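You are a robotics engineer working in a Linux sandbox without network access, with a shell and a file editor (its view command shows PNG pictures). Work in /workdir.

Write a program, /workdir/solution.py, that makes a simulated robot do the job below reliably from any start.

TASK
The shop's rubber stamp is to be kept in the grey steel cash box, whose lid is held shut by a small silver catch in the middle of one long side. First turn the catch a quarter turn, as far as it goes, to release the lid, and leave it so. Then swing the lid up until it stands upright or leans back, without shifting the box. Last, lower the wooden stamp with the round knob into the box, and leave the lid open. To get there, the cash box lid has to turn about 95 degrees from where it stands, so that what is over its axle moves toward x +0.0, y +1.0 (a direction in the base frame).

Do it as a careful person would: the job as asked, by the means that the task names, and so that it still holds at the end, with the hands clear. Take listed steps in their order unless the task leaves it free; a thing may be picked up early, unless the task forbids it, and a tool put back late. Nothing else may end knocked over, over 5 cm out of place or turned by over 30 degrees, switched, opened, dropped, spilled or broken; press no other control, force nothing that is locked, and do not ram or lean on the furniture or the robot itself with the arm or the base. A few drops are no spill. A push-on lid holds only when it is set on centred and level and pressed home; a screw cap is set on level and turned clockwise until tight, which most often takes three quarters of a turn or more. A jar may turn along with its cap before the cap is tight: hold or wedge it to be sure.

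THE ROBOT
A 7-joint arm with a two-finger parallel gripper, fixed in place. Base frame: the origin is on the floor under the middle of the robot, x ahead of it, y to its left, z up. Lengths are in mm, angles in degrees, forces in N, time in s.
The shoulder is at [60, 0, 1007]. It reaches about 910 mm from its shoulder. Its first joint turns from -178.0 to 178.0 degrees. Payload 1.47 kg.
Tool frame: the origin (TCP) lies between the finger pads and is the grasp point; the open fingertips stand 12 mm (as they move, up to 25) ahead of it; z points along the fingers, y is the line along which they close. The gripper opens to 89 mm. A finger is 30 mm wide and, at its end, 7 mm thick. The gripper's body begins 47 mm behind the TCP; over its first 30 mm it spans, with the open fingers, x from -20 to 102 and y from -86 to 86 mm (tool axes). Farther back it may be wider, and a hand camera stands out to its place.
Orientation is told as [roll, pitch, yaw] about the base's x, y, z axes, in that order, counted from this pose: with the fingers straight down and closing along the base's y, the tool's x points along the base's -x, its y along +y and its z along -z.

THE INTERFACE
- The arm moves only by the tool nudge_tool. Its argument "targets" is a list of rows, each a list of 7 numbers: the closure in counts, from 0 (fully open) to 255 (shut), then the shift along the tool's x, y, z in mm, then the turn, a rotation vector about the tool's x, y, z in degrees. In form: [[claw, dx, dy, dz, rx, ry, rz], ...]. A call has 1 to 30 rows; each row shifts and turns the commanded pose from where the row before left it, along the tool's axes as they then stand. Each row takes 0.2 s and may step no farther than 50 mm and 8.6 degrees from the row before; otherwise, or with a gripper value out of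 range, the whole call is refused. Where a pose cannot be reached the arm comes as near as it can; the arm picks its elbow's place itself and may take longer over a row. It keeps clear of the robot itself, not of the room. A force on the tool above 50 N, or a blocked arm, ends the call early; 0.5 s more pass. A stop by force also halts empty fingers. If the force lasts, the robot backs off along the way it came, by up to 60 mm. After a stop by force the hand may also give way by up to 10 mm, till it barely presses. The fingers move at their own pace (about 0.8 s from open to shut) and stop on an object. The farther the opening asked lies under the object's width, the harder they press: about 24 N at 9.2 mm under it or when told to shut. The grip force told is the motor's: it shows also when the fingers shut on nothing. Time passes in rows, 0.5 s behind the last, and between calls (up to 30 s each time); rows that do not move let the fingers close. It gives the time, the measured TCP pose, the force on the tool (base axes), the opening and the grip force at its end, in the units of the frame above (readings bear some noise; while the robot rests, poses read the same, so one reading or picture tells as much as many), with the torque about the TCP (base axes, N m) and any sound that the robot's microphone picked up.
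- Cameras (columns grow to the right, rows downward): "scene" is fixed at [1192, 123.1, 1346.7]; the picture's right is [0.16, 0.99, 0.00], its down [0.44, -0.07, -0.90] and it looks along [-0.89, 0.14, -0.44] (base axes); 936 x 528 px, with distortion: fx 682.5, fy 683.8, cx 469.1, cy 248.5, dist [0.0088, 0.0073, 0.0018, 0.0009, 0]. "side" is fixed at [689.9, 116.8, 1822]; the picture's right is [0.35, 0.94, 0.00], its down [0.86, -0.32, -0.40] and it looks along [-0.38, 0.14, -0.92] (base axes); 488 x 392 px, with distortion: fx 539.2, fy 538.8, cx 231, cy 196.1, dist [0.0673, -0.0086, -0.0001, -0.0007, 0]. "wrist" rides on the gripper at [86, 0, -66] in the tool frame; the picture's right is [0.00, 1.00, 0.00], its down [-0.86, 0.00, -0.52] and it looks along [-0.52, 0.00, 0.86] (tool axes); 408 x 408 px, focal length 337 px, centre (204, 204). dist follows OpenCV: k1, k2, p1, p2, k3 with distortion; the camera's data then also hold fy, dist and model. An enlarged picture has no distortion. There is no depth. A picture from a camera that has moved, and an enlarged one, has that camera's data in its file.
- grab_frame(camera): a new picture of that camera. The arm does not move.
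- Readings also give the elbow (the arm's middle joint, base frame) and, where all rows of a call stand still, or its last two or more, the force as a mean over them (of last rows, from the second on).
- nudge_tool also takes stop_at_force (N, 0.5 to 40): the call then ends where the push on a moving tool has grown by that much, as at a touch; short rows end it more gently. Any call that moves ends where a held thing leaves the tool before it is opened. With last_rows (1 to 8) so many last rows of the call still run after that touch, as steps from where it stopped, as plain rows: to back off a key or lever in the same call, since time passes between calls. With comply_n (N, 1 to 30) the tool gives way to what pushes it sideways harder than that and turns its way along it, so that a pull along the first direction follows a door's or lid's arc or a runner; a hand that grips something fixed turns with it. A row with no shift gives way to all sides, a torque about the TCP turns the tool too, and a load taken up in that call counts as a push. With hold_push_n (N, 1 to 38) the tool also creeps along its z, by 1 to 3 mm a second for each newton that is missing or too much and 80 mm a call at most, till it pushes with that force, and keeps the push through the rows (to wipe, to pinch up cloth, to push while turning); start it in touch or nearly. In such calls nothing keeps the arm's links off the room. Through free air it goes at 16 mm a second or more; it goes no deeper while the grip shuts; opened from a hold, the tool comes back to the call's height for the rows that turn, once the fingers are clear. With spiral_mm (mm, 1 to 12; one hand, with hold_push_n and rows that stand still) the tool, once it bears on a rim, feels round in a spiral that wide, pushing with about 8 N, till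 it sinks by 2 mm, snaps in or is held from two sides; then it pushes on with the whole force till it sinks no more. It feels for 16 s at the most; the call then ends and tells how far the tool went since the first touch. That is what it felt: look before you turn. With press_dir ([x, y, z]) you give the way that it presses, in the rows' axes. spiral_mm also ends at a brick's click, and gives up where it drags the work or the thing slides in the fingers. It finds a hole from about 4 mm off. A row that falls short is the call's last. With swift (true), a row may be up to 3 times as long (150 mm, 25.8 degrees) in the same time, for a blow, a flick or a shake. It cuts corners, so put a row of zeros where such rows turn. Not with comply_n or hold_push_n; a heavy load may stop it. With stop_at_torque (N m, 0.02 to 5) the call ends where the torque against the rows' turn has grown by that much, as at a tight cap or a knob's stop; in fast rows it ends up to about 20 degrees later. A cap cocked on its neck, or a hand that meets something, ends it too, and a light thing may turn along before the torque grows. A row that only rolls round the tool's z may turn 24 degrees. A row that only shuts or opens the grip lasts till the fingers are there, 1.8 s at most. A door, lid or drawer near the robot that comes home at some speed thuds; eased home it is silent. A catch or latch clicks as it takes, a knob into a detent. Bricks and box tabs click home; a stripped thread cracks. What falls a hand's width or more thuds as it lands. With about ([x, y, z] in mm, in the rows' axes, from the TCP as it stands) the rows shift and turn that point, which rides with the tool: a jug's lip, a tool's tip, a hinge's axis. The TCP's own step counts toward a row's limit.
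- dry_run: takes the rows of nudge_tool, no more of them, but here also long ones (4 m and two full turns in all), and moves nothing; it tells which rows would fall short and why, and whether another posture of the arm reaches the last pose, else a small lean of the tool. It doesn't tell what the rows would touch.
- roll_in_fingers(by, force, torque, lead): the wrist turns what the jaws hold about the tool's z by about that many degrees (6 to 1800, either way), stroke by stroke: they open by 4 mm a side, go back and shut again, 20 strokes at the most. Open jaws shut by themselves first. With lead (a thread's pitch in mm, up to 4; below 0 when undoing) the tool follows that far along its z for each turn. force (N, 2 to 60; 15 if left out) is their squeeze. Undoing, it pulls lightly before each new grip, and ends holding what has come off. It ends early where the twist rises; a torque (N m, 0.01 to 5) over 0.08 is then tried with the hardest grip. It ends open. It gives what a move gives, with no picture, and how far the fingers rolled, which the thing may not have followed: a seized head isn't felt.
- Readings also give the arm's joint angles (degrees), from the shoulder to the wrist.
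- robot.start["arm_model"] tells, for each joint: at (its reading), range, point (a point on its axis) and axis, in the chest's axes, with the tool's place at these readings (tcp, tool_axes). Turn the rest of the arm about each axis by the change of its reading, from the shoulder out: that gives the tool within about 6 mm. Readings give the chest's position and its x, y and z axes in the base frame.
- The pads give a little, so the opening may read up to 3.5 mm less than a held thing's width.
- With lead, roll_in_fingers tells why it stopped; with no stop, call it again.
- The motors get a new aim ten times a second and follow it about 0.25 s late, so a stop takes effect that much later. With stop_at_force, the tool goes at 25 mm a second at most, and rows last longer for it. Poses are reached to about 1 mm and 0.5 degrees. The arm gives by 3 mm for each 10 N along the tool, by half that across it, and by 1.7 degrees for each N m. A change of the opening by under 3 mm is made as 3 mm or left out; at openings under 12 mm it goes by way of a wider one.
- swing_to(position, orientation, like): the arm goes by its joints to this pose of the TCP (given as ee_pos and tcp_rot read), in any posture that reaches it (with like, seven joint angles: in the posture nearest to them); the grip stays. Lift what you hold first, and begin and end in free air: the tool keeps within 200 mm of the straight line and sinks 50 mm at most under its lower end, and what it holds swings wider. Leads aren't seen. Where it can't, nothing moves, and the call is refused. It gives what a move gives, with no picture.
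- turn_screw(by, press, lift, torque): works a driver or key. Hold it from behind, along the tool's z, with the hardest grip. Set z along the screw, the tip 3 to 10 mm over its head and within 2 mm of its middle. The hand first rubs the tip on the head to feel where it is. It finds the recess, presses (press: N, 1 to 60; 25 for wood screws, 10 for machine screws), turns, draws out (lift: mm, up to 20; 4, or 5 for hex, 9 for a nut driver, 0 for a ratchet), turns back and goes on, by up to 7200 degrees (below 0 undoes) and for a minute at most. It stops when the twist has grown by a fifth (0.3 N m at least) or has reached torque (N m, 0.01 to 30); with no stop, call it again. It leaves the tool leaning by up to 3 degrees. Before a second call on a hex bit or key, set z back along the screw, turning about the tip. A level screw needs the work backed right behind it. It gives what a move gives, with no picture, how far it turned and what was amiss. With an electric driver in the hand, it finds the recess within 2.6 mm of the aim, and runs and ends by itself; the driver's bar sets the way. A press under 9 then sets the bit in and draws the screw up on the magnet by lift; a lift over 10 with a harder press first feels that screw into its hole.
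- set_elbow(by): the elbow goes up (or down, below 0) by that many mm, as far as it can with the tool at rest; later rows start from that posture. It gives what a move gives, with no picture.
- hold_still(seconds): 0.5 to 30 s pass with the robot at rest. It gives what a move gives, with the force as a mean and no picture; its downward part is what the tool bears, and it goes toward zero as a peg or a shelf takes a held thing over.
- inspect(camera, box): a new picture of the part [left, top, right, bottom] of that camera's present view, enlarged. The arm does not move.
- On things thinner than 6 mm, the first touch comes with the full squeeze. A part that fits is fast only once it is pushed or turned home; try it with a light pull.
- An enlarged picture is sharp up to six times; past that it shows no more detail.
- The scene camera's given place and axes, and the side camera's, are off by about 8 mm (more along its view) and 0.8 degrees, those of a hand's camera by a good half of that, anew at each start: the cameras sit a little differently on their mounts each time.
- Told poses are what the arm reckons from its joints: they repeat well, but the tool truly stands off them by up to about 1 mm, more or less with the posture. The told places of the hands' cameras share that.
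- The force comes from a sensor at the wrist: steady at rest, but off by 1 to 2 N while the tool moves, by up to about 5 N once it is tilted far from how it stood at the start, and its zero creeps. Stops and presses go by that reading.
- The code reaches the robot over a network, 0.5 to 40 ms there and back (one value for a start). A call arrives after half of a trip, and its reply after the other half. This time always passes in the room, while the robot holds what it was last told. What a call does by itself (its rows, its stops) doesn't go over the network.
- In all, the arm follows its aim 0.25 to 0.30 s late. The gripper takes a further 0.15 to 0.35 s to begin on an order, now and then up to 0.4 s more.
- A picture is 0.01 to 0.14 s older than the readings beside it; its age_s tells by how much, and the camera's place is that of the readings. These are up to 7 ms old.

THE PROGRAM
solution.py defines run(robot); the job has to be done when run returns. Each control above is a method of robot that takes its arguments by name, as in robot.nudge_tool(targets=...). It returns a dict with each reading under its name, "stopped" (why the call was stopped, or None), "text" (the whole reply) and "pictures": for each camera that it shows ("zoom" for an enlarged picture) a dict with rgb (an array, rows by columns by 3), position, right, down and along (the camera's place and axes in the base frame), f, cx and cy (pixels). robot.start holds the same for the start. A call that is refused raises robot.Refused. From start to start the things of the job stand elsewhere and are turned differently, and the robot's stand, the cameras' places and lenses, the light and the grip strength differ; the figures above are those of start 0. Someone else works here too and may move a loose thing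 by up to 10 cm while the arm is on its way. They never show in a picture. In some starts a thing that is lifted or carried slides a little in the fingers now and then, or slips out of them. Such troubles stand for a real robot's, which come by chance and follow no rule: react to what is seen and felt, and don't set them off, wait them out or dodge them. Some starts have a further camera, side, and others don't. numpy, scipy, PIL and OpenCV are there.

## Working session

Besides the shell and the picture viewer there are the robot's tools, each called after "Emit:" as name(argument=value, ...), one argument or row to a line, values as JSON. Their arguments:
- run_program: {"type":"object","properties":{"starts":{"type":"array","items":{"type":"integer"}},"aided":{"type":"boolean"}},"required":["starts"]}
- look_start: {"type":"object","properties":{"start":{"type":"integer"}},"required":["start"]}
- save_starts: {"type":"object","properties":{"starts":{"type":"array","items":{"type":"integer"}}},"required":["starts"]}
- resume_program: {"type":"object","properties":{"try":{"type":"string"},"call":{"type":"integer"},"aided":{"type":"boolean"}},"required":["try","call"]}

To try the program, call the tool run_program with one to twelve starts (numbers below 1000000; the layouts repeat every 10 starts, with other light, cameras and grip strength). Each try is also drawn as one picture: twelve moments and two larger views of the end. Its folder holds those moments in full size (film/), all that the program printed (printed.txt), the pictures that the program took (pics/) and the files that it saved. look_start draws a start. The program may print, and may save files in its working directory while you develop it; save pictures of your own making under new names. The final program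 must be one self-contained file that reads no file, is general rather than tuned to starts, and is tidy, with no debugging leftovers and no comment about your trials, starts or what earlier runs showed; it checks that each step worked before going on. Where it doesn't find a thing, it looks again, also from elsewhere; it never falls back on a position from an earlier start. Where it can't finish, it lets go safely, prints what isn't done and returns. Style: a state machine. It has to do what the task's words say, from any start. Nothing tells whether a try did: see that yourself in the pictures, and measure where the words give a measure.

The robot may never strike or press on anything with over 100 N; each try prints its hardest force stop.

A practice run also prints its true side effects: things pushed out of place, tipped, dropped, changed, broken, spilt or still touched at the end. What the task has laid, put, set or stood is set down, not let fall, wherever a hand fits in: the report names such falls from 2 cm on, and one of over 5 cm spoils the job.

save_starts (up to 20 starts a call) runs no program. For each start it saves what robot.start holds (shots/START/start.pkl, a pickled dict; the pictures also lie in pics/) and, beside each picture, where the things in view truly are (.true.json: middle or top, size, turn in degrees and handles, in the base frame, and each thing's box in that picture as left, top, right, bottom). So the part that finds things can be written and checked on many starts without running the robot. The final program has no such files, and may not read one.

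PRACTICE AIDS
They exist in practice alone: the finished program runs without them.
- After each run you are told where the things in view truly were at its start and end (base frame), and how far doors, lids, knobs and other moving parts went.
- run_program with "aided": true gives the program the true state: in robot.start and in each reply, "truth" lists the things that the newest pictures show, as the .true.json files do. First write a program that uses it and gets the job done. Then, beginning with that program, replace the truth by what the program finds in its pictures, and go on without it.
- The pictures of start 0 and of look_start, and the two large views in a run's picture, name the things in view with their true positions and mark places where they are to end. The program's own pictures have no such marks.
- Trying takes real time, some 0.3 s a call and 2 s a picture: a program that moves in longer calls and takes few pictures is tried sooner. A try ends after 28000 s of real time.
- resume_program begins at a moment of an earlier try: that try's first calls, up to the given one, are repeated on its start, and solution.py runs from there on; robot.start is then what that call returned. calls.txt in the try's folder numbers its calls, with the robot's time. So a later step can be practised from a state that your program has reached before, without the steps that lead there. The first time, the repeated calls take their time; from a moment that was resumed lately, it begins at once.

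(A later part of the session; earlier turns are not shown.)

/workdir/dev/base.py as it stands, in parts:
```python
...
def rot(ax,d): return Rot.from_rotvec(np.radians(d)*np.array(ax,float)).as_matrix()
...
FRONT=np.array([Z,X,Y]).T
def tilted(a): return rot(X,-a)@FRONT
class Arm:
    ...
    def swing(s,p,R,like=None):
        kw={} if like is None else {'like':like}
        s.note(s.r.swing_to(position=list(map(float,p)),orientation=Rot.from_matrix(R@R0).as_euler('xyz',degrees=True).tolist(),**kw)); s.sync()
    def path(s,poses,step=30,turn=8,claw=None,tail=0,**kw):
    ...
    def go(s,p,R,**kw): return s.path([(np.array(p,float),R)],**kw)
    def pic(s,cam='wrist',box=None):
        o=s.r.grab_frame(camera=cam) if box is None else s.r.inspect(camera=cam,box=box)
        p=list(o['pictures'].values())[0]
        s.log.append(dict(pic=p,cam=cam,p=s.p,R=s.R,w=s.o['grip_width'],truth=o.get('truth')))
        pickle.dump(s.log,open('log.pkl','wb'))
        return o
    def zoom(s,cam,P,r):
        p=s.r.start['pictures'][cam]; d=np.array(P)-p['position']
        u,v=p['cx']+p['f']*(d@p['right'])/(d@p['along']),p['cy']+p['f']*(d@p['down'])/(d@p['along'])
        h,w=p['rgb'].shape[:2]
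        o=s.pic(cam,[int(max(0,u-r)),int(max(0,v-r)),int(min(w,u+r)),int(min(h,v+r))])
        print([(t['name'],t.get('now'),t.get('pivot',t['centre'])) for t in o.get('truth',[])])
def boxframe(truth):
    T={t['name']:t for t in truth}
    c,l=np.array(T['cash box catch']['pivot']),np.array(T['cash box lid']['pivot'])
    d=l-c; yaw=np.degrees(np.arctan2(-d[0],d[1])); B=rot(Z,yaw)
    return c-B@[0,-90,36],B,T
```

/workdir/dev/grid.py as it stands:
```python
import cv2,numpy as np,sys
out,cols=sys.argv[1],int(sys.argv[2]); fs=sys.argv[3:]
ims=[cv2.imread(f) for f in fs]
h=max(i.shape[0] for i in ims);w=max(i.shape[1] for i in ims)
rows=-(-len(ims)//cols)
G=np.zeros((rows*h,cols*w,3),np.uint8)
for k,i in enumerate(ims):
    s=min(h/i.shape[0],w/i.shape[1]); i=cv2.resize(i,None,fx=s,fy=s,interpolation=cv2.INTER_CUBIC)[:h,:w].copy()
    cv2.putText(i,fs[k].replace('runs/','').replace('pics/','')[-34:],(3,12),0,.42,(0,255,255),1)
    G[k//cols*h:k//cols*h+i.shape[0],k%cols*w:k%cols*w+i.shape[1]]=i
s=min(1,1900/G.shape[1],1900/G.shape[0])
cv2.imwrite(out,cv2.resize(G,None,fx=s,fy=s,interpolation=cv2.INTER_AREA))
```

View /workdir/dev/g.png

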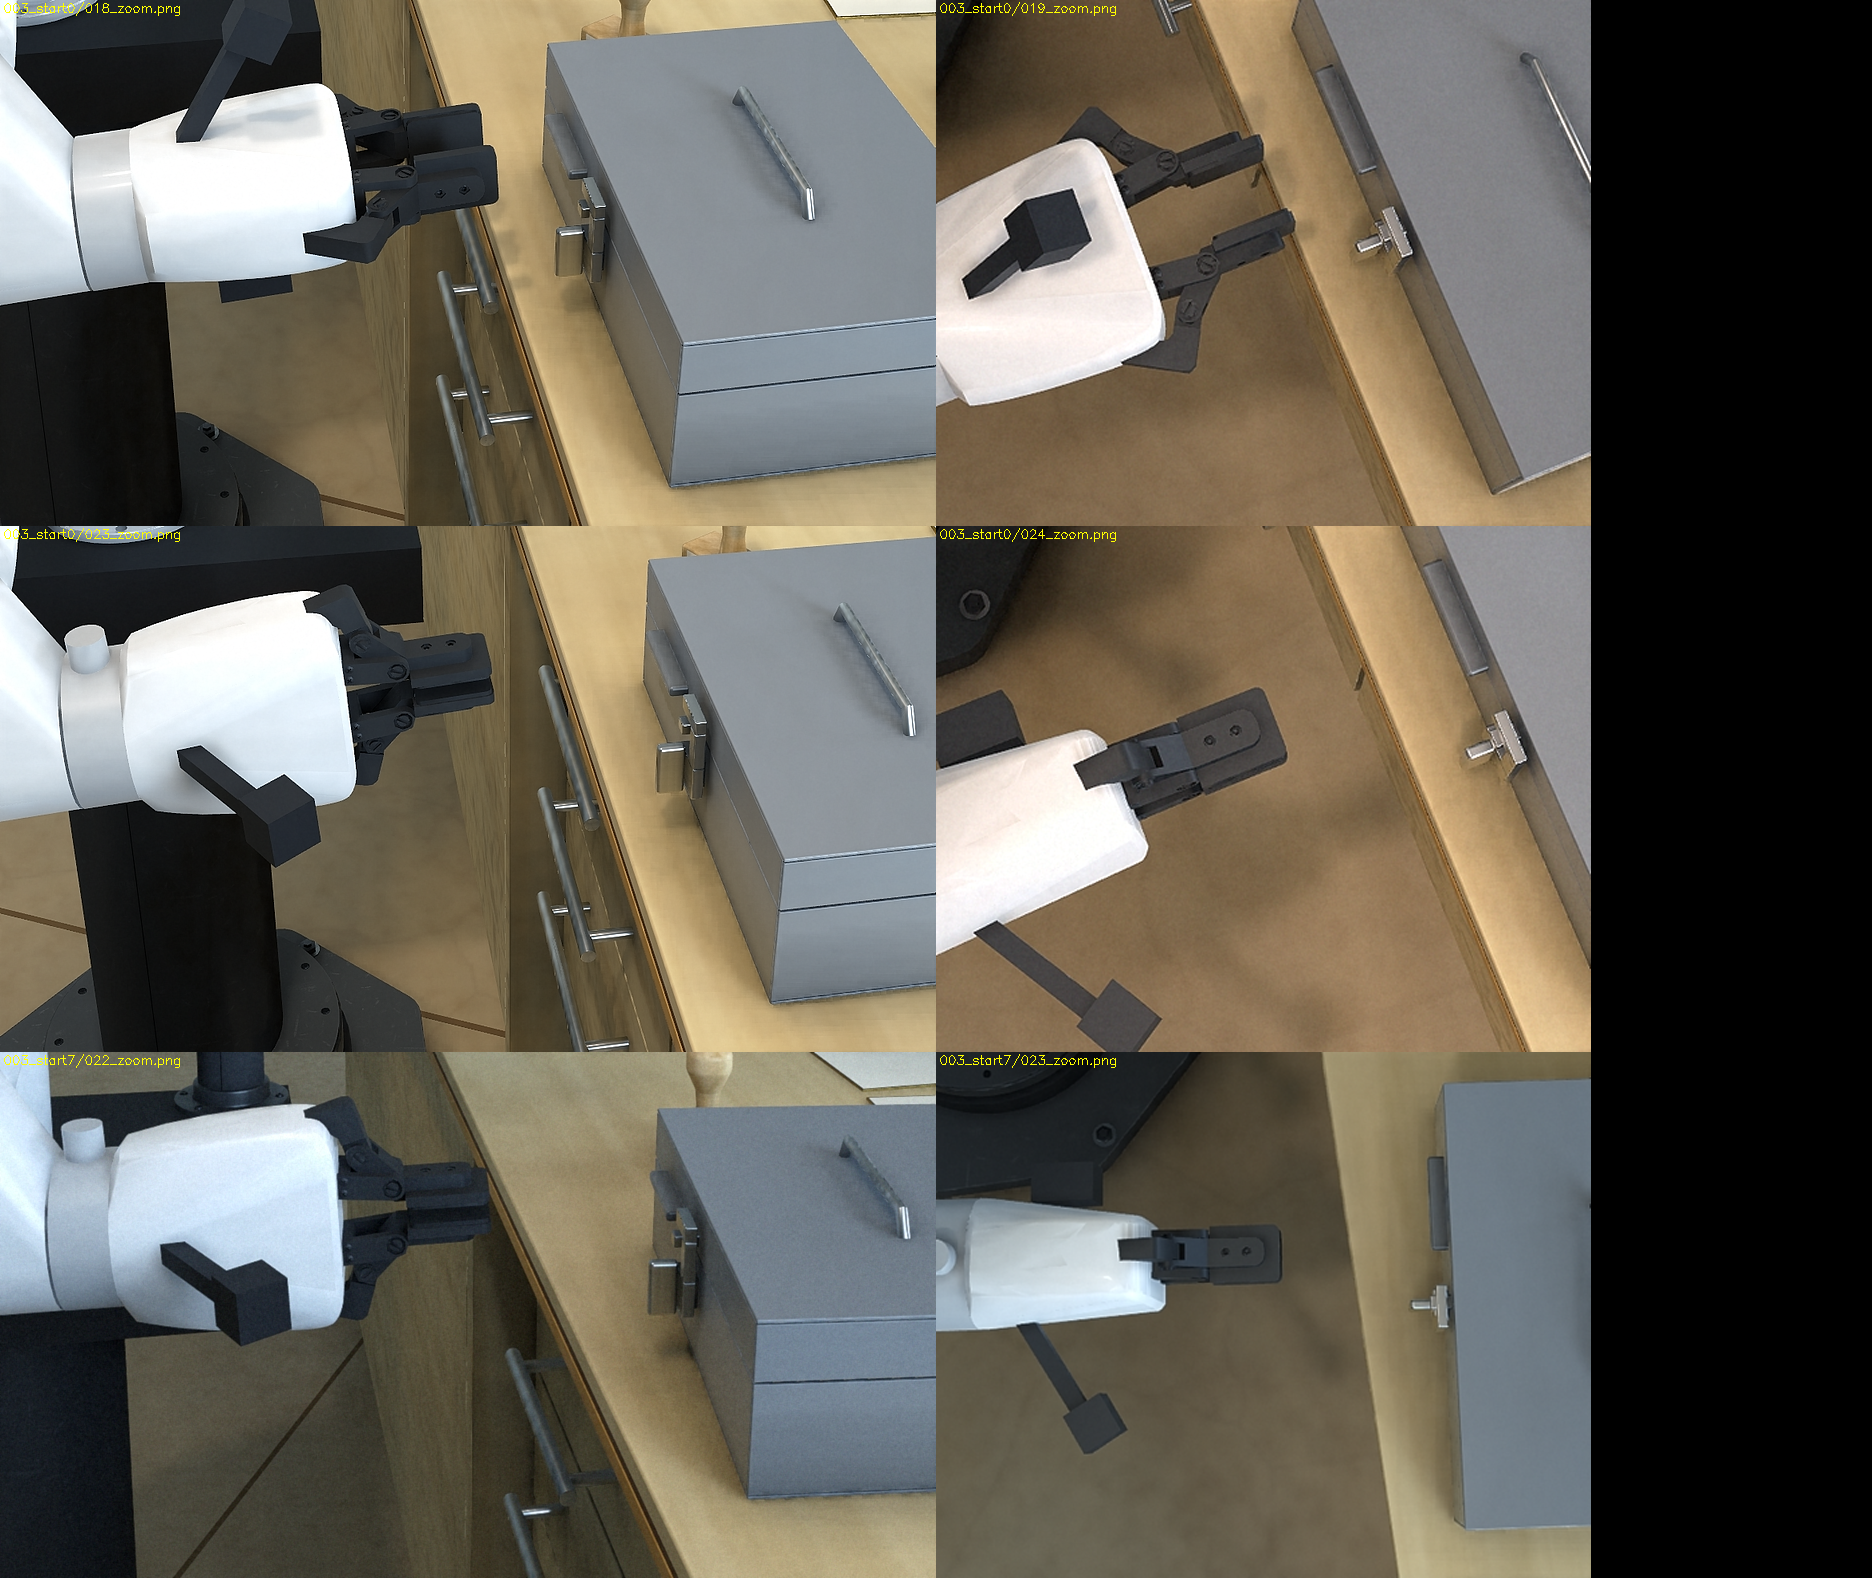

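Emit:
run_program(
  starts=[0,7,2],
  aided=true,
)

```text
start 0: the program ran to its end; ended at 18 s after 23 calls; force stops 0; side effects: none; picture: runs/004_start0/film.png
truly, at the start (base frame, mm): cash box catch middle [563.0, 307.0, 844.0], turned to 0.0 degrees (shut 0.0, open 90.0); cash box lid middle [558.0, 397.0, 876.0], turned to -0.0 degrees (shut 0.0, open 105.0); souvenir stamp middle [339.0, 395.0, 839.0], turned 29.0 degrees
truly, at the end (base frame, mm): cash box catch middle [563.0, 307.0, 844.0], turned to 0.0 degrees (shut 0.0, open 90.0); cash box lid middle [558.0, 397.0, 876.0], turned to -0.0 degrees (shut 0.0, open 105.0); souvenir stamp middle [339.0, 395.0, 839.0], turned 29.0 degrees; cash box middle [560.0, 401.0, 828.0], turned 0.0 degrees; ink pad lid middle [475.0, 612.0, 815.0], turned to -0.0 degrees (shut 0.0, open 120.0); ink pad middle [475.0, 615.0, 806.0], turned 0.0 degrees; cupboard door middle [586.0, 367.0, 460.0], turned to 0.0 degrees (shut 0.0, open 108.0)
truly, parts that move: cash box catch turns from 0 (shut) to 90 (open) degrees: 0 at the start, 0 to 0 on the way, 0 at the end; cash box lid turns from 0 (shut) to 105 (open) degrees: -0 at the start, -0 to -0 on the way, -0 at the end; ink pad lid turns from 0 (shut) to 120 (open) degrees: -0 at the start, -0 to -0 on the way, -0 at the end; cupboard door turns from 0 (shut) to 108 (open) degrees: 0 at the start, 0 to 0 on the way, 0 at the end
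 t 12.3 [560.5, 250.3, 835.9] [106.7, 89.7, 16.8] F [0.7, 1.4, -1.2] T [0.17, 0.01, 0.11] w 29.5 0.0 q [-10.3, 46.2, 12.5, 108.3, 84.5, 82.8, -153.6] el [304.9, -33.2, 1172.9] None {'mean force': [0.77, 1.73, -1.06], "joints allow a turn about the tool's z of": [320.0, -20.0]}
   err [ 0.5  0.3 -0.1] [ 0.09 -0.29  0.1 ]
[('cash box catch', 0.0, [560.0, 310.0, 836.0]), ('cash box lid', -0.0, [560.0, 486.0, 853.0]), ('souvenir stamp', None, [339.0, 395.0, 839.0]), ('cash box', None, [560.0, 401.0, 828.0]), ('ink pad lid', -0.0, [475.0, 651.0, 809.0]), ('ink pad', None, [475.0, 615.0, 806.0]), ('cupboard door', 0.0, [394.0, 358.0, 458.0])]
[('cash box catch', 0.0, [560.0, 310.0, 836.0]), ('cash box lid', -0.0, [560.0, 486.0, 853.0]), ('souvenir stamp', None, [339.0, 395.0, 839.0]), ('cash box', None, [560.0, 401.0, 828.0]), ('ink pad lid', -0.0, [475.0, 651.0, 809.0]), ('ink pad', None, [475.0, 615.0, 806.0]), ('cupboard door', 0.0, [394.0, 358.0, 458.0])]
  t 13.3 [560.3, 200.3, 835.8] [103.3, 89.7, 13.4] F [0.8, 1.6, -1.0] T [0.13, -0.01, 0.11] w 7.2 0.1 q [-13.2, 45.9, 8.7, 107.9, 80.8, 87.8, -153.2] el [302.0, -48.2, 1174.1] None {"joints allow a turn about the tool's z of": [320.0, -20.0]}
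   err [ 0.3  0.3 -0.2] [ 0.07 -0.29  0.1 ]
  t 17.0 [560.3, 200.3, 835.3] [-89.9, 0.1, -179.9] F [0.8, 1.5, -0.9] T [0.12, 0.0, 0.12] w 7.2 0.1 q [-11.8, 45.7, 7.1, 107.9, 81.5, 88.5, -63.2] el [301.9, -43.8, 1173.9] None {'mean force': [0.65, 1.54, -0.89], "joints allow a turn about the tool's z of": [230.0, -110.0]}
   err [ 0.3  0.3 -0.7] [-0.1 -0.1  0.1]
[('cash box catch', 0.0, [560.0, 310.0, 836.0]), ('cash box lid', -0.0, [560.0, 486.0, 853.0]), ('souvenir stamp', None, [339.0, 395.0, 839.0]), ('cash box', None, [560.0, 401.0, 828.0]), ('cupboard door', 0.0, [394.0, 358.0, 458.0]), ('ink pad lid', -0.0, [475.0, 651.0, 809.0]), ('ink pad', None, [475.0, 615.0, 806.0])]
[('cash box catch', 0.0, [560.0, 310.0, 836.0]), ('cash box lid', -0.0, [560.0, 486.0, 853.0]), ('souvenir stamp', None, [339.0, 395.0, 839.0]), ('cash box', None, [560.0, 401.0, 828.0]), ('cupboard door', 0.0, [394.0, 358.0, 458.0]), ('ink pad lid', -0.0, [475.0, 651.0, 809.0]), ('ink pad', None, [475.0, 615.0, 806.0])]
  t 18.2 [503.3, 230.0, 859.2] [-89.9, 0.2, 180.0] F [0.8, 1.5, -0.9] T [0.12, -0.01, 0.12] w 29.2 0.2 q [-9.5, 35.4, 7.8, 122.4, 85.4, 86.9, -67.5] el [270.1, -28.0, 1215.9] None {"joints allow a turn about the tool's z of": [240.0, -100.0]}
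   err [0.3 0.  0.2] [-0.1 -0.2 -0. ]

start 7: the program ran to its end; ended at 17 s after 23 calls; force stops 0; side effects: none; picture: runs/004_start7/film.png
truly, at the start (base frame, mm): cash box catch middle [468.0, 368.0, 844.0], turned to 0.0 degrees (shut 0.0, open 90.0); cash box lid middle [473.0, 458.0, 876.0], turned to -0.0 degrees (shut 0.0, open 105.0); souvenir stamp middle [219.0, 460.0, 839.0], turned -17.0 degrees
truly, at the end (base frame, mm): cash box catch middle [468.0, 368.0, 844.0], turned to 0.0 degrees (shut 0.0, open 90.0); cash box lid middle [473.0, 458.0, 876.0], turned to -0.0 degrees (shut 0.0, open 105.0); souvenir stamp middle [219.0, 460.0, 839.0], turned -17.0 degrees; cash box middle [475.0, 462.0, 828.0], turned -6.0 degrees; ink pad lid middle [425.0, 662.0, 815.0], turned to -0.0 degrees (shut 0.0, open 120.0); ink pad middle [425.0, 665.0, 806.0], turned 0.0 degrees; writing board middle [195.0, 670.0, 801.0], turned -4.0 degrees; cupboard door middle [536.0, 417.0, 460.0], turned to 0.0 degrees (shut 0.0, open 108.0)
truly, parts that move: cash box catch turns from 0 (shut) to 90 (open) degrees: 0 at the start, 0 to 0 on the way, 0 at the end; cash box lid turns from 0 (shut) to 105 (open) degrees: -0 at the start, -0 to -0 on the way, -0 at the end; ink pad lid turns from 0 (shut) to 120 (open) degrees: -0 at the start, -0 to -0 on the way, -0 at the end; cupboard door turns from 0 (shut) to 108 (open) degrees: 0 at the start, 0 to 0 on the way, 0 at the end
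e {'mean force': [0.68, -0.99, -0.31], "joints allow a turn about the tool's z of": [340.0, 0.0]}
   err [0.05 1.51 0.4 ] [ 0.5   0.07 -0.04]
[('cash box catch', 0.0, [465.0, 372.0, 836.0]), ('cash box lid', -0.0, [485.0, 546.0, 853.0]), ('souvenir stamp', None, [219.0, 460.0, 839.0]), ('cash box', None, [475.0, 462.0, 828.0]), ('ink pad lid', -0.0, [425.0, 701.0, 809.0]), ('ink pad', None, [425.0, 665.0, 806.0]), ('cupboard door', 0.0, [344.0, 408.0, 458.0]), ('coin', None, [510.0, 750.0, 801.0]), ('writing board', None, [195.0, 670.0, 801.0])]
[('cash box catch', 0.0, [465.0, 372.0, 836.0]), ('cash box lid', -0.0, [485.0, 546.0, 853.0]), ('souvenir stamp', None, [219.0, 460.0, 839.0]), ('cash box', None, [475.0, 462.0, 828.0]), ('ink pad lid', -0.0, [425.0, 701.0, 809.0]), ('ink pad', None, [425.0, 665.0, 806.0]), ('cupboard door', 0.0, [344.0, 408.0, 458.0]), ('coin', None, [510.0, 750.0, 801.0]), ('writing board', None, [195.0, 670.0, 801.0])]
  t 12.2 [452.5, 264.5, 836.3] [-165.8, 89.7, 97.8] F [0.7, -0.9, -0.5] T [0.19, 0.12, 0.21] w 7.2 0.0 q [-9.7, 33.0, 13.2, 135.3, 96.2, 81.7, -168.4] el [261.0, -22.0, 1225.1] None {"joints allow a turn about the tool's z of": [340.0, 0.0]}
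   err [0.06 1.78 0.3 ] [0.3  0.04 0.16]
  t 16.0 [452.7, 264.0, 836.3] [-90.3, -0.1, 173.6] F [0.5, -1.0, -0.5] T [0.18, 0.12, 0.18] w 7.2 0.0 q [-11.7, 33.3, 15.0, 135.2, 95.5, 80.8, -78.5] el [261.9, -28.1, 1224.0] None {'mean force': [0.44, -1.05, -0.5], "joints allow a turn about the tool's z of": [250.0, -90.0]}
   err [0.26 1.28 0.3 ] [0.31 0.07 0.16]
[('cash box catch', 0.0, [465.0, 372.0, 836.0]), ('cash box lid', -0.0, [485.0, 546.0, 853.0]), ('souvenir stamp', None, [219.0, 460.0, 839.0]), ('cash box', None, [475.0, 462.0, 828.0]), ('ink pad lid', -0.0, [425.0, 701.0, 809.0]), ('ink pad', None, [425.0, 665.0, 806.0]), ('cupboard door', 0.0, [344.0, 408.0, 458.0])]
[('cash box catch', 0.0, [465.0, 372.0, 836.0]), ('cash box lid', -0.0, [485.0, 546.0, 853.0]), ('souvenir stamp', None, [219.0, 460.0, 839.0]), ('cash box', None, [475.0, 462.0, 828.0]), ('ink pad lid', -0.0, [425.0, 701.0, 809.0]), ('ink pad', None, [425.0, 665.0, 806.0]), ('cupboard door', 0.0, [344.0, 408.0, 458.0])]
  t 17.4 [398.7, 300.2, 859.3] [-90.3, -0.1, 173.6] F [0.4, -1.0, -0.1] T [0.14, 0.11, 0.17] w 29.1 0.1 q [-9.5, 24.9, 19.8, 145.7, 103.5, 79.7, -81.5] el [229.1, -10.1, 1252.1] None {"joints allow a turn about the tool's z of": [250.0, -90.0]}
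   err [-0.54  1.17  0.3 ] [0.31 0.07 0.16]

start 2: the program ran to its end; ended at 16 s after 23 calls; force stops 0; side effects: none; picture: runs/004_start2/film.png
truly, at the start (base frame, mm): cash box catch middle [566.0, 221.0, 844.0], turned to 0.0 degrees (shut 0.0, open 90.0); cash box lid middle [542.0, 309.0, 876.0], turned to -0.0 degrees (shut 0.0, open 105.0); souvenir stamp middle [212.0, 351.0, 839.0], turned -33.0 degrees
truly, at the end (base frame, mm): cash box catch middle [566.0, 221.0, 844.0], turned to 0.0 degrees (shut 0.0, open 90.0); cash box lid middle [542.0, 309.0, 876.0], turned to -0.0 degrees (shut 0.0, open 105.0); souvenir stamp middle [212.0, 351.0, 839.0], turned -33.0 degrees; cash box middle [543.0, 313.0, 828.0], turned 12.0 degrees; cupboard door middle [536.0, 317.0, 460.0], turned to 0.0 degrees (shut 0.0, open 108.0); ink pad lid middle [425.0, 562.0, 815.0], turned to -0.0 degrees (shut 0.0, open 120.0); ink pad middle [425.0, 565.0, 806.0], turned 0.0 degrees
truly, parts that move: cash box catch turns from 0 (shut) to 90 (open) degrees: 0 at the start, 0 to 0 on the way, 0 at the end; cash box lid turns from 0 (shut) to 105 (open) degrees: -0 at the start, -0 to -0 on the way, -0 at the end; cupboard door turns from 0 (shut) to 108 (open) degrees: 0 at the start, 0 to 0 on the way, 0 at the end; ink pad lid turns from 0 (shut) to 120 (open) degrees: -0 at the start, -0 to -0 on the way, -0 at the end
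8, -143.6] el [320.8, -83.0, 1123.7] None {"joints allow a turn about the tool's z of": [320.0, -30.0]}
   err [-0.03  0.69 -0.1 ] [-0.   -0.   -0.34]
  t 9.7 [574.6, 165.3, 836.5] [133.4, 89.9, 55.4] F [-0.8, -0.3, 0.4] T [-0.03, -0.02, -0.14] w 29.6 0.1 q [-17.8, 55.4, 11.5, 90.3, 65.7, 96.0, -144.6] el [321.1, -73.0, 1131.0] None {'mean force': [-0.91, -0.13, 0.27], "joints allow a turn about the tool's z of": [320.0, -30.0]}
   err [-0.02 -0.04  0.5 ] [ 0.08 -0.06 -0.14]
[('cash box catch', 0.0, [562.0, 224.0, 836.0]), ('cash box lid', -0.0, [525.0, 396.0, 853.0]), ('souvenir stamp', None, [212.0, 351.0, 839.0]), ('cash box', None, [543.0, 313.0, 828.0]), ('cupboard door', 0.0, [344.0, 308.0, 458.0]), ('ink pad lid', -0.0, [425.0, 601.0, 809.0]), ('ink pad', None, [425.0, 565.0, 806.0])]
[('cash box catch', 0.0, [562.0, 224.0, 836.0]), ('cash box lid', -0.0, [525.0, 396.0, 853.0]), ('souvenir stamp', None, [212.0, 351.0, 839.0]), ('cash box', None, [543.0, 313.0, 828.0]), ('cupboard door', 0.0, [344.0, 308.0, 458.0]), ('ink pad lid', -0.0, [425.0, 601.0, 809.0]), ('ink pad', None, [425.0, 565.0, 806.0])]
  t 11.3 [585.3, 117.3, 836.5] [132.8, 89.9, 54.8] F [-0.6, 0.0, 0.2] T [0.01, -0.01, -0.11] w 7.5 0.0 q [-21.3, 58.5, 10.2, 84.1, 62.8, 100.6, -142.7] el [320.9, -92.0, 1116.1] None {"joints allow a turn about the tool's z of": [320.0, -30.0]}
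   err [0.17 0.84 0.5 ] [ 0.08 -0.06 -0.14]
  t 15.0 [585.2, 117.1, 836.8] [-90.0, 0.4, -168.0] F [-1.0, -0.1, 0.5] T [-0.03, -0.03, -0.18] w 7.5 0.1 q [-15.8, 57.8, 2.5, 83.8, 67.5, 104.5, -54.4] el [326.1, -73.0, 1119.0] None {'mean force': [-0.95, -0.2, 0.6], "joints allow a turn about the tool's z of": [230.0, -120.0]}
   err [0.07 0.64 0.8 ] [ 0.08 -0.39 -0.14]
[('cash box catch', 0.0, [562.0, 224.0, 836.0]), ('cash box lid', -0.0, [525.0, 396.0, 853.0]), ('souvenir stamp', None, [212.0, 351.0, 839.0]), ('cash box', None, [543.0, 313.0, 828.0]), ('cupboard door', 0.0, [344.0, 308.0, 458.0])]
[('cash box catch', 0.0, [562.0, 224.0, 836.0]), ('cash box lid', -0.0, [525.0, 396.0, 853.0]), ('souvenir stamp', None, [212.0, 351.0, 839.0]), ('cash box', None, [543.0, 313.0, 828.0]), ('cupboard door', 0.0, [344.0, 308.0, 458.0])]
  t 16.3 [523.2, 134.3, 859.0] [-89.9, 0.4, -168.1] F [-0.8, -0.3, 0.7] T [-0.07, -0.03, -0.15] w 29.6 0.0 q [-14.2, 45.2, 0.8, 103.1, 67.6, 102.6, -61.0] el [298.0, -58.8, 1176.1] None {"joints allow a turn about the tool's z of": [240.0, -120.0]}
   err [0.1 0.5 0. ] [-0.01 -0.41 -0.24]
```

```bash
cd /workdir; python3 dev/grid.py dev/g.png 4 runs/004_start7/pics/*wrist.png runs/004_start2/pics/*wrist.png; ls runs/004_start0/pics; python3 dev/grid.py dev/g2.png 2 runs/004_start0/pics/*zoom.png
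```

```text
000_scene.json
000_scene.png
000_side.json
000_side.png
000_wrist.json
000_wrist.png
002_wrist.json
002_wrist.png
005_wrist.json
005_wrist.png
007_wrist.json
007_wrist.png
009_wrist.json
009_wrist.png
011_wrist.json
011_wrist.png
012_zoom.json
012_zoom.png
015_wrist.json
015_wrist.png
016_zoom.json
016_zoom.png
017_zoom.json
017_zoom.png
020_wrist.json
020_wrist.png
021_zoom.json
021_zoom.png
022_zoom.json
022_zoom.png
023_zoom.json
023_zoom.png
026_wrist.json
026_wrist.png
```

View /workdir/dev/g.png

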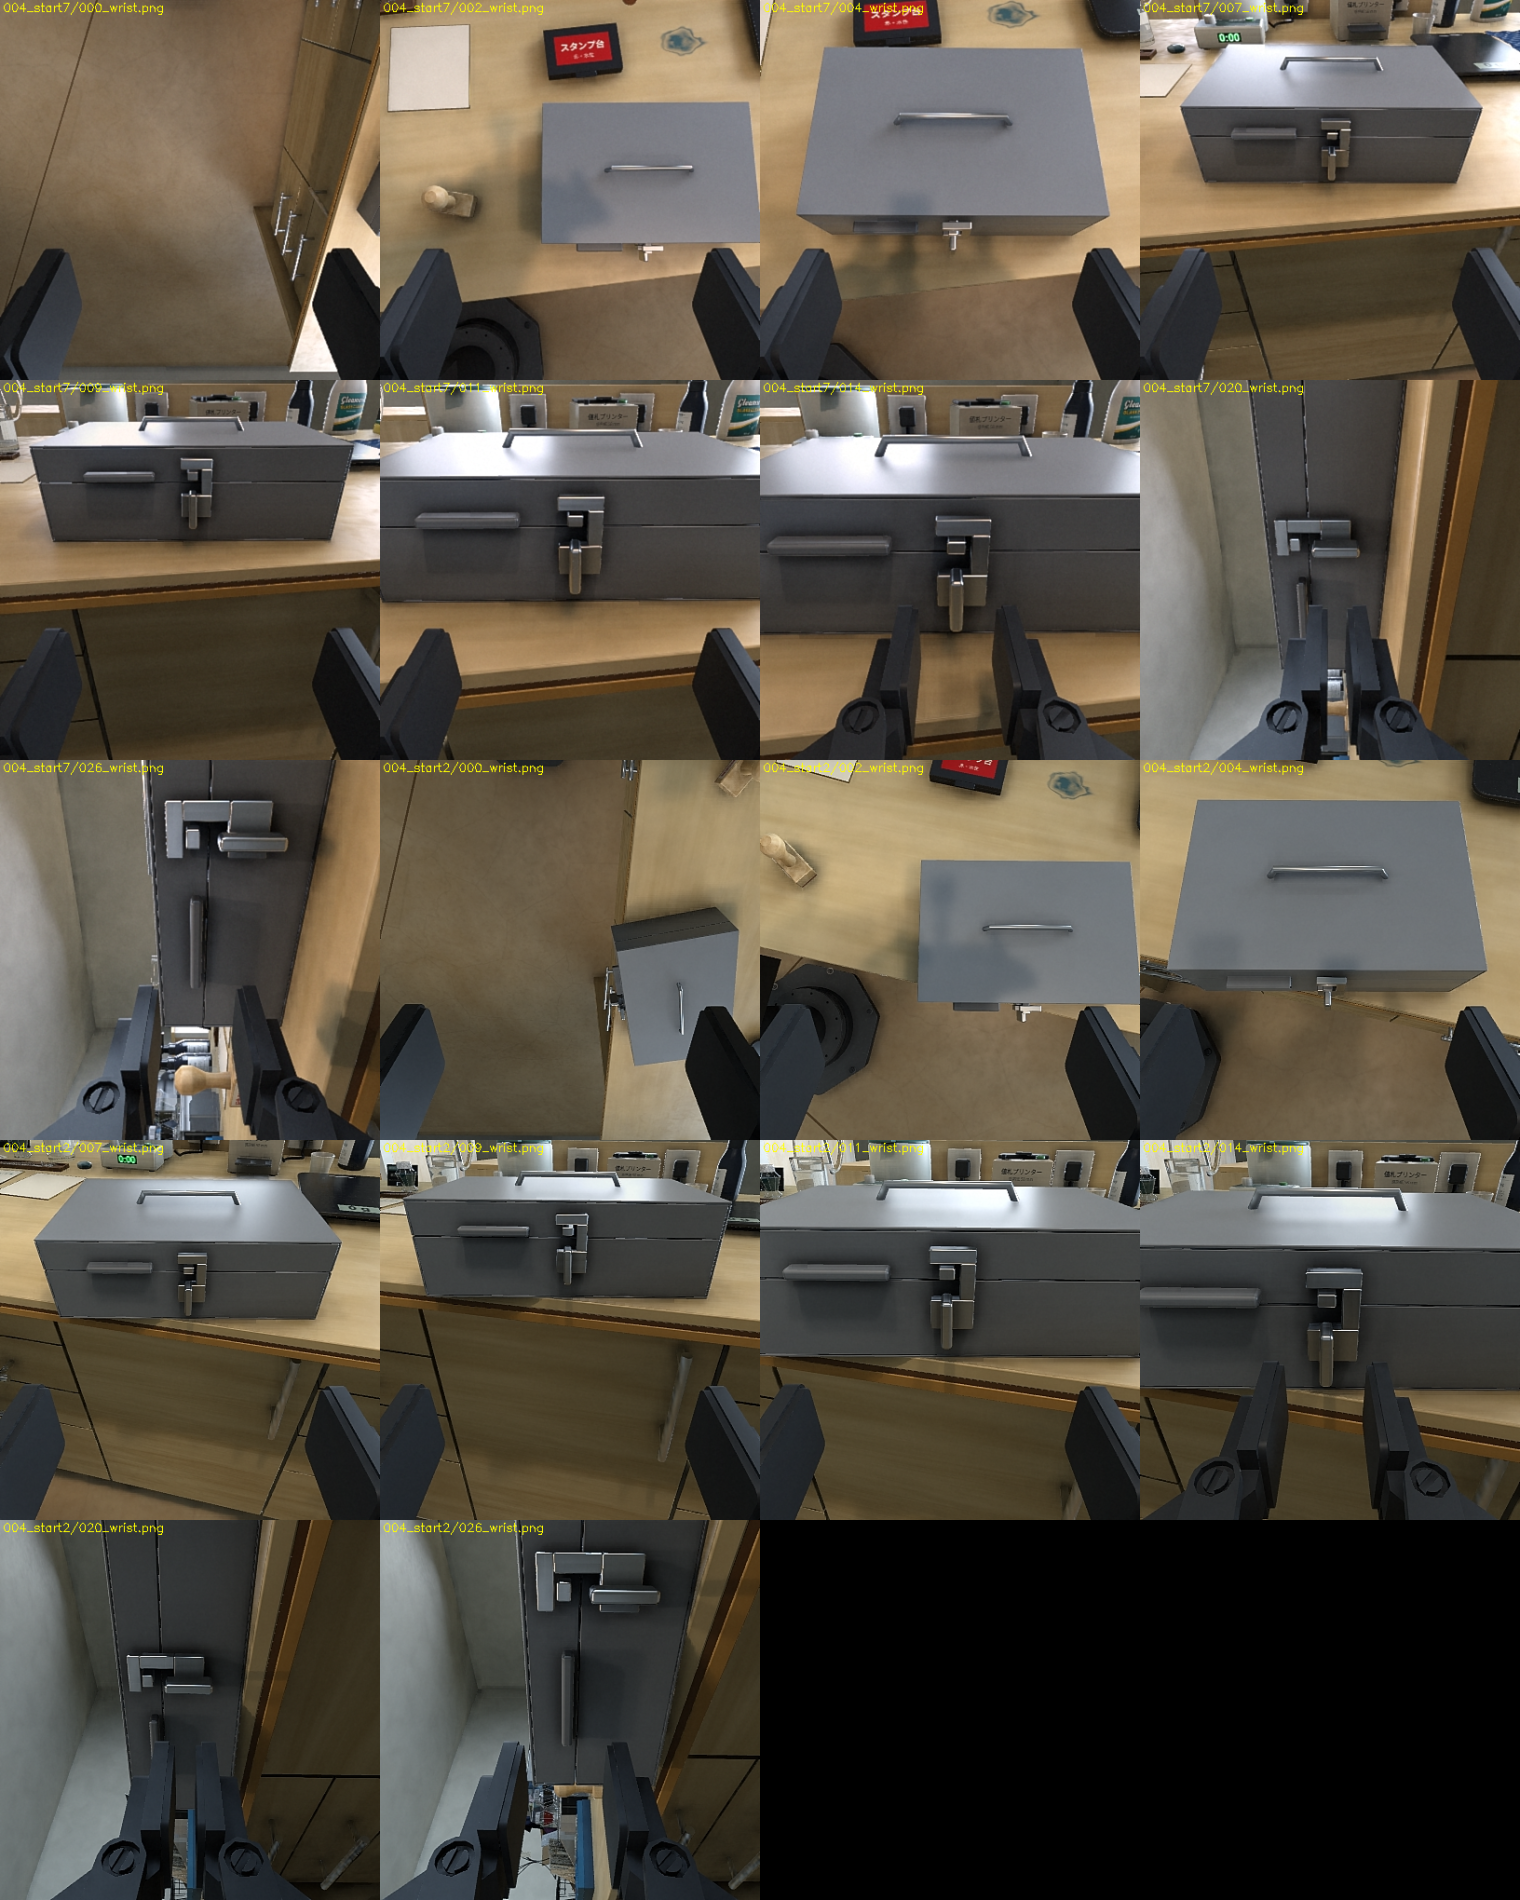

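View /workdir/dev/g2.png

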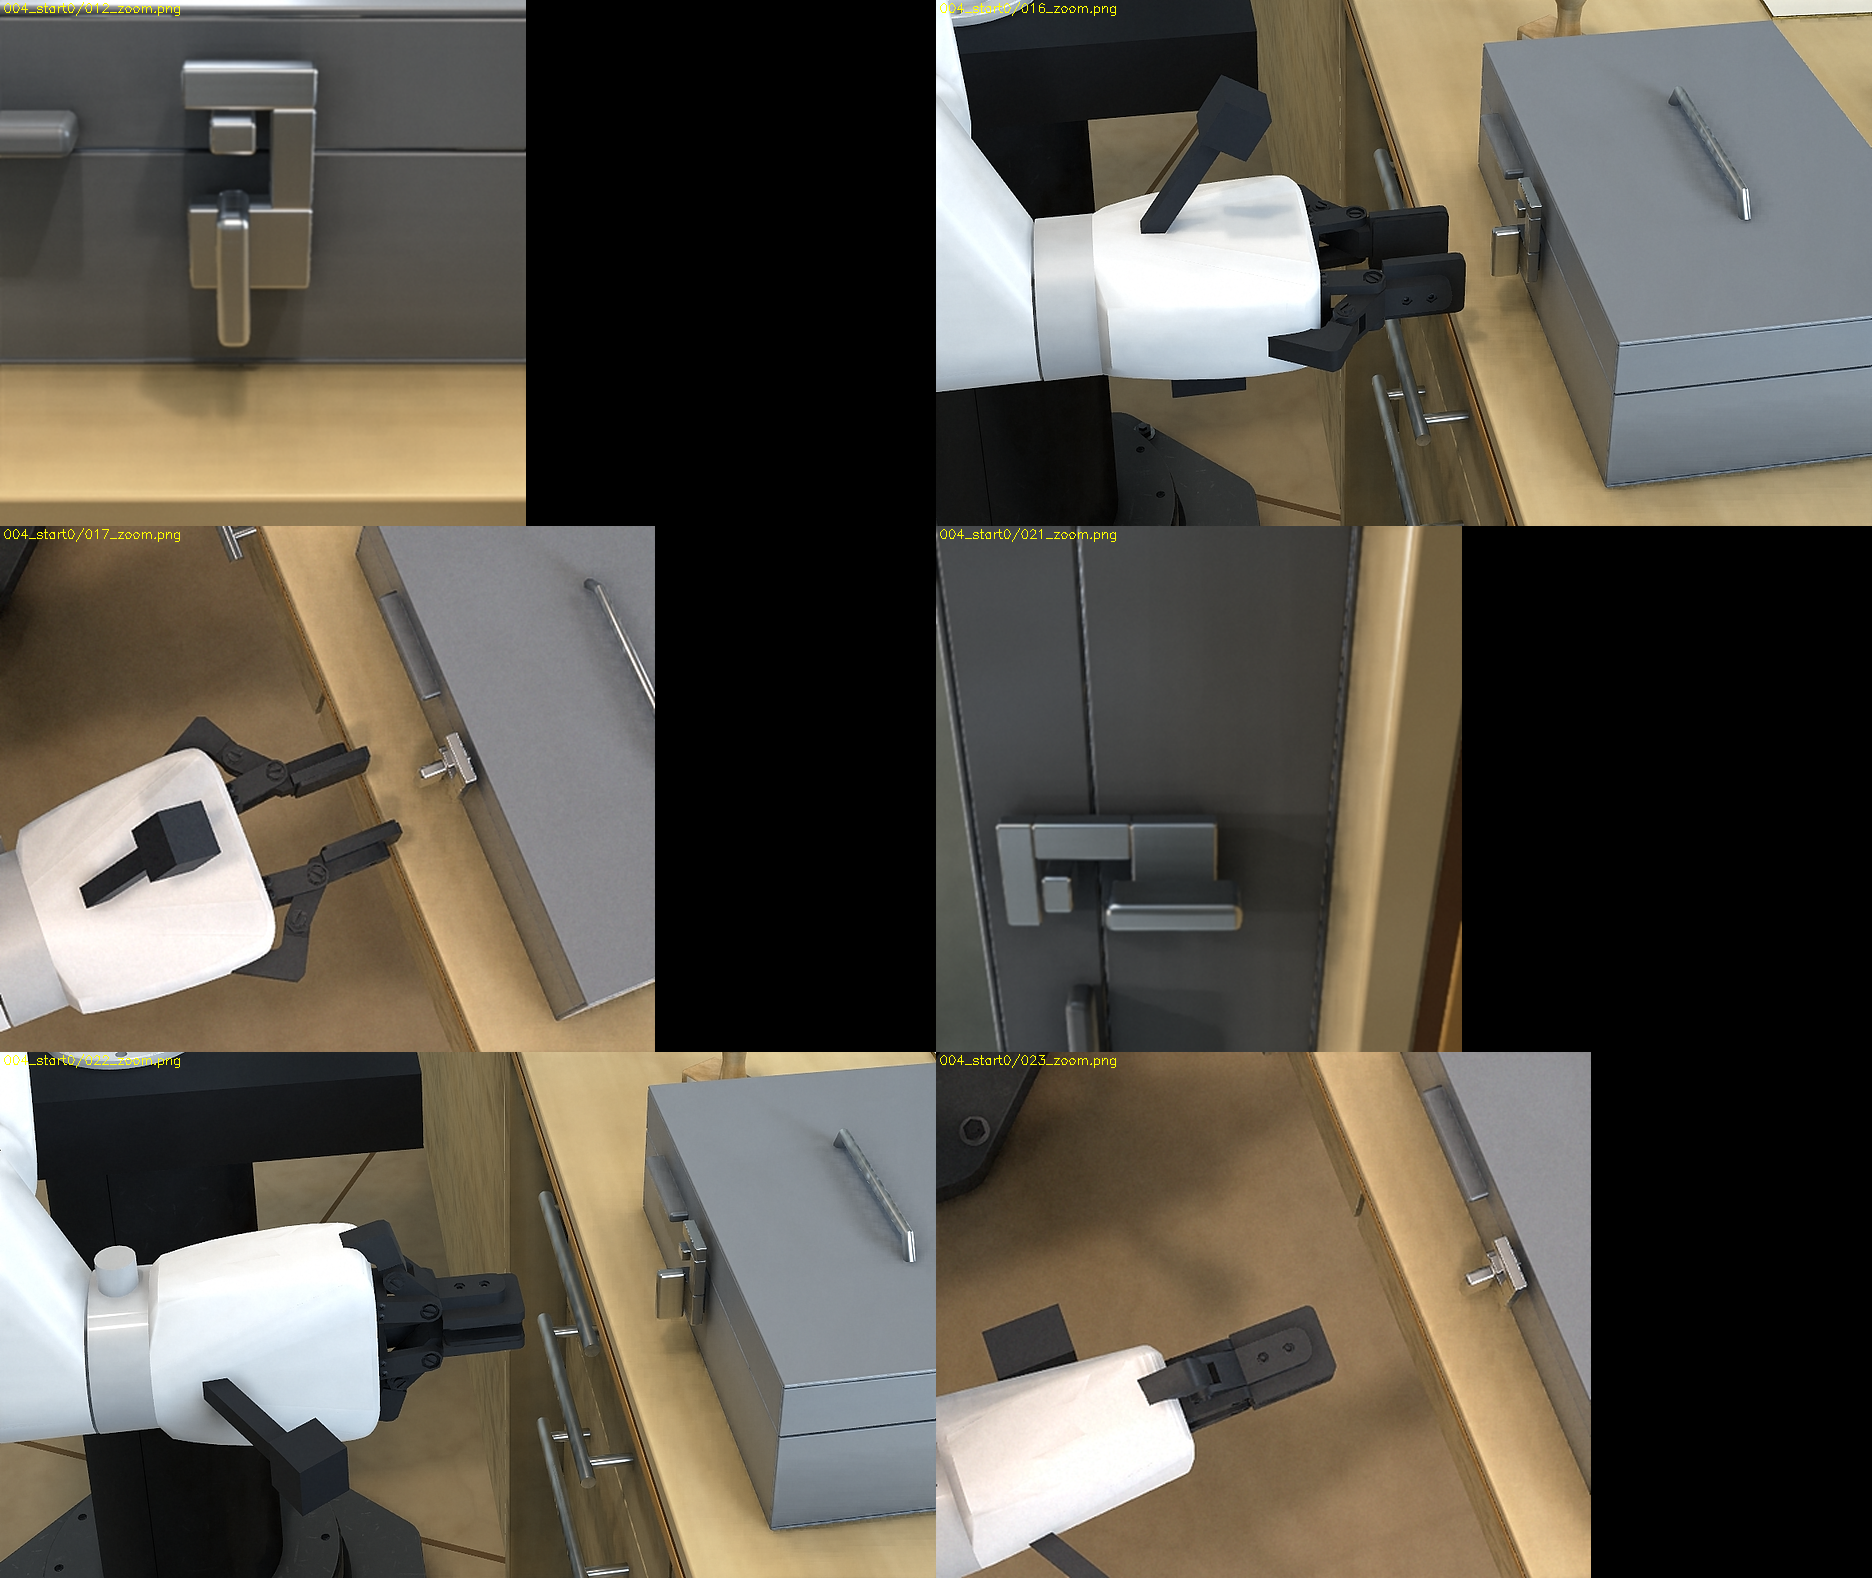

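```bash
cd /workdir; cat dev/base.py - > solution.py <<'E'
def run(robot):
    a=Arm(robot); O,B,T=boxframe(robot.start['truth'])
    W=lambda *v:O+B@np.array(v,float)
    def tr(): print('    TRUTH',[(t['name'][9:],t.get('now'),t.get('pivot',t['centre'])) for t in a.o.get('truth',[]) if 'cash' in t['name'] or 'stamp' in t['name']])
    a.swing(W(0,-270,100),B@tilted(10),like=[-10,30,10,110,75,80,-140]); a.pic()
    a.go(W(0,-150,36),B@tilted(0),claw=195)
    a.go(W(0,-120,36),B@tilted(0),step=4,stop_at_force=6); a.pic()
    a.zoom('side',W(0,-100,36),40)
    a.go(a.cp,a.cR,claw=255,tail=2); tr()
    a.zoom('side',W(0,-100,36),40)
    for ang in (15,30,60,80,86,90,93):
        a.go(W(0,-120,36),B@rot(Y,ang)@FRONT,turn=4,tail=2); tr()
    a.zoom('scene',W(0,-100,36),80)
    S=B@rot(Y,90)@FRONT
    a.go(a.cp,S);a.go(a.cp,S,claw=195)
    a.go(W(0,-150,36),S); tr()
    a.go(W(-57,-150,59),S); a.pic()
    a.go(W(-57,-112,59),S,step=4,stop_at_force=6); a.pic()
    a.go(a.cp,a.cR,claw=255,tail=2); tr()
    a.zoom('side',W(-57,-100,56),40)
    H=np.array([0,86,53.]);g=np.array([-57,-112,59.])
    pose=lambda t:(W(*(H+rot(X,-t)@(g-H))),B@rot(X,-t)@rot(Y,90)@FRONT)
    t0=0
    for t in (4,12,30,50,70,86,96,102):
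        a.path([pose(u) for u in np.arange(t0+2,t+.1,2)],tail=2);tr();t0=t
    a.zoom('scene',W(0,50,130),200)
    a.go(a.cp,a.cR,claw=195,tail=2);tr()
    a.go(a.cp-40*a.cR[:,2],a.cR,step=5);tr();a.pic()
    a.go(W(-30,-100,260),B@tilted(50)); a.pic();tr()
    a.pic('scene');a.pic('side')
E
```

```text
(no output)
```

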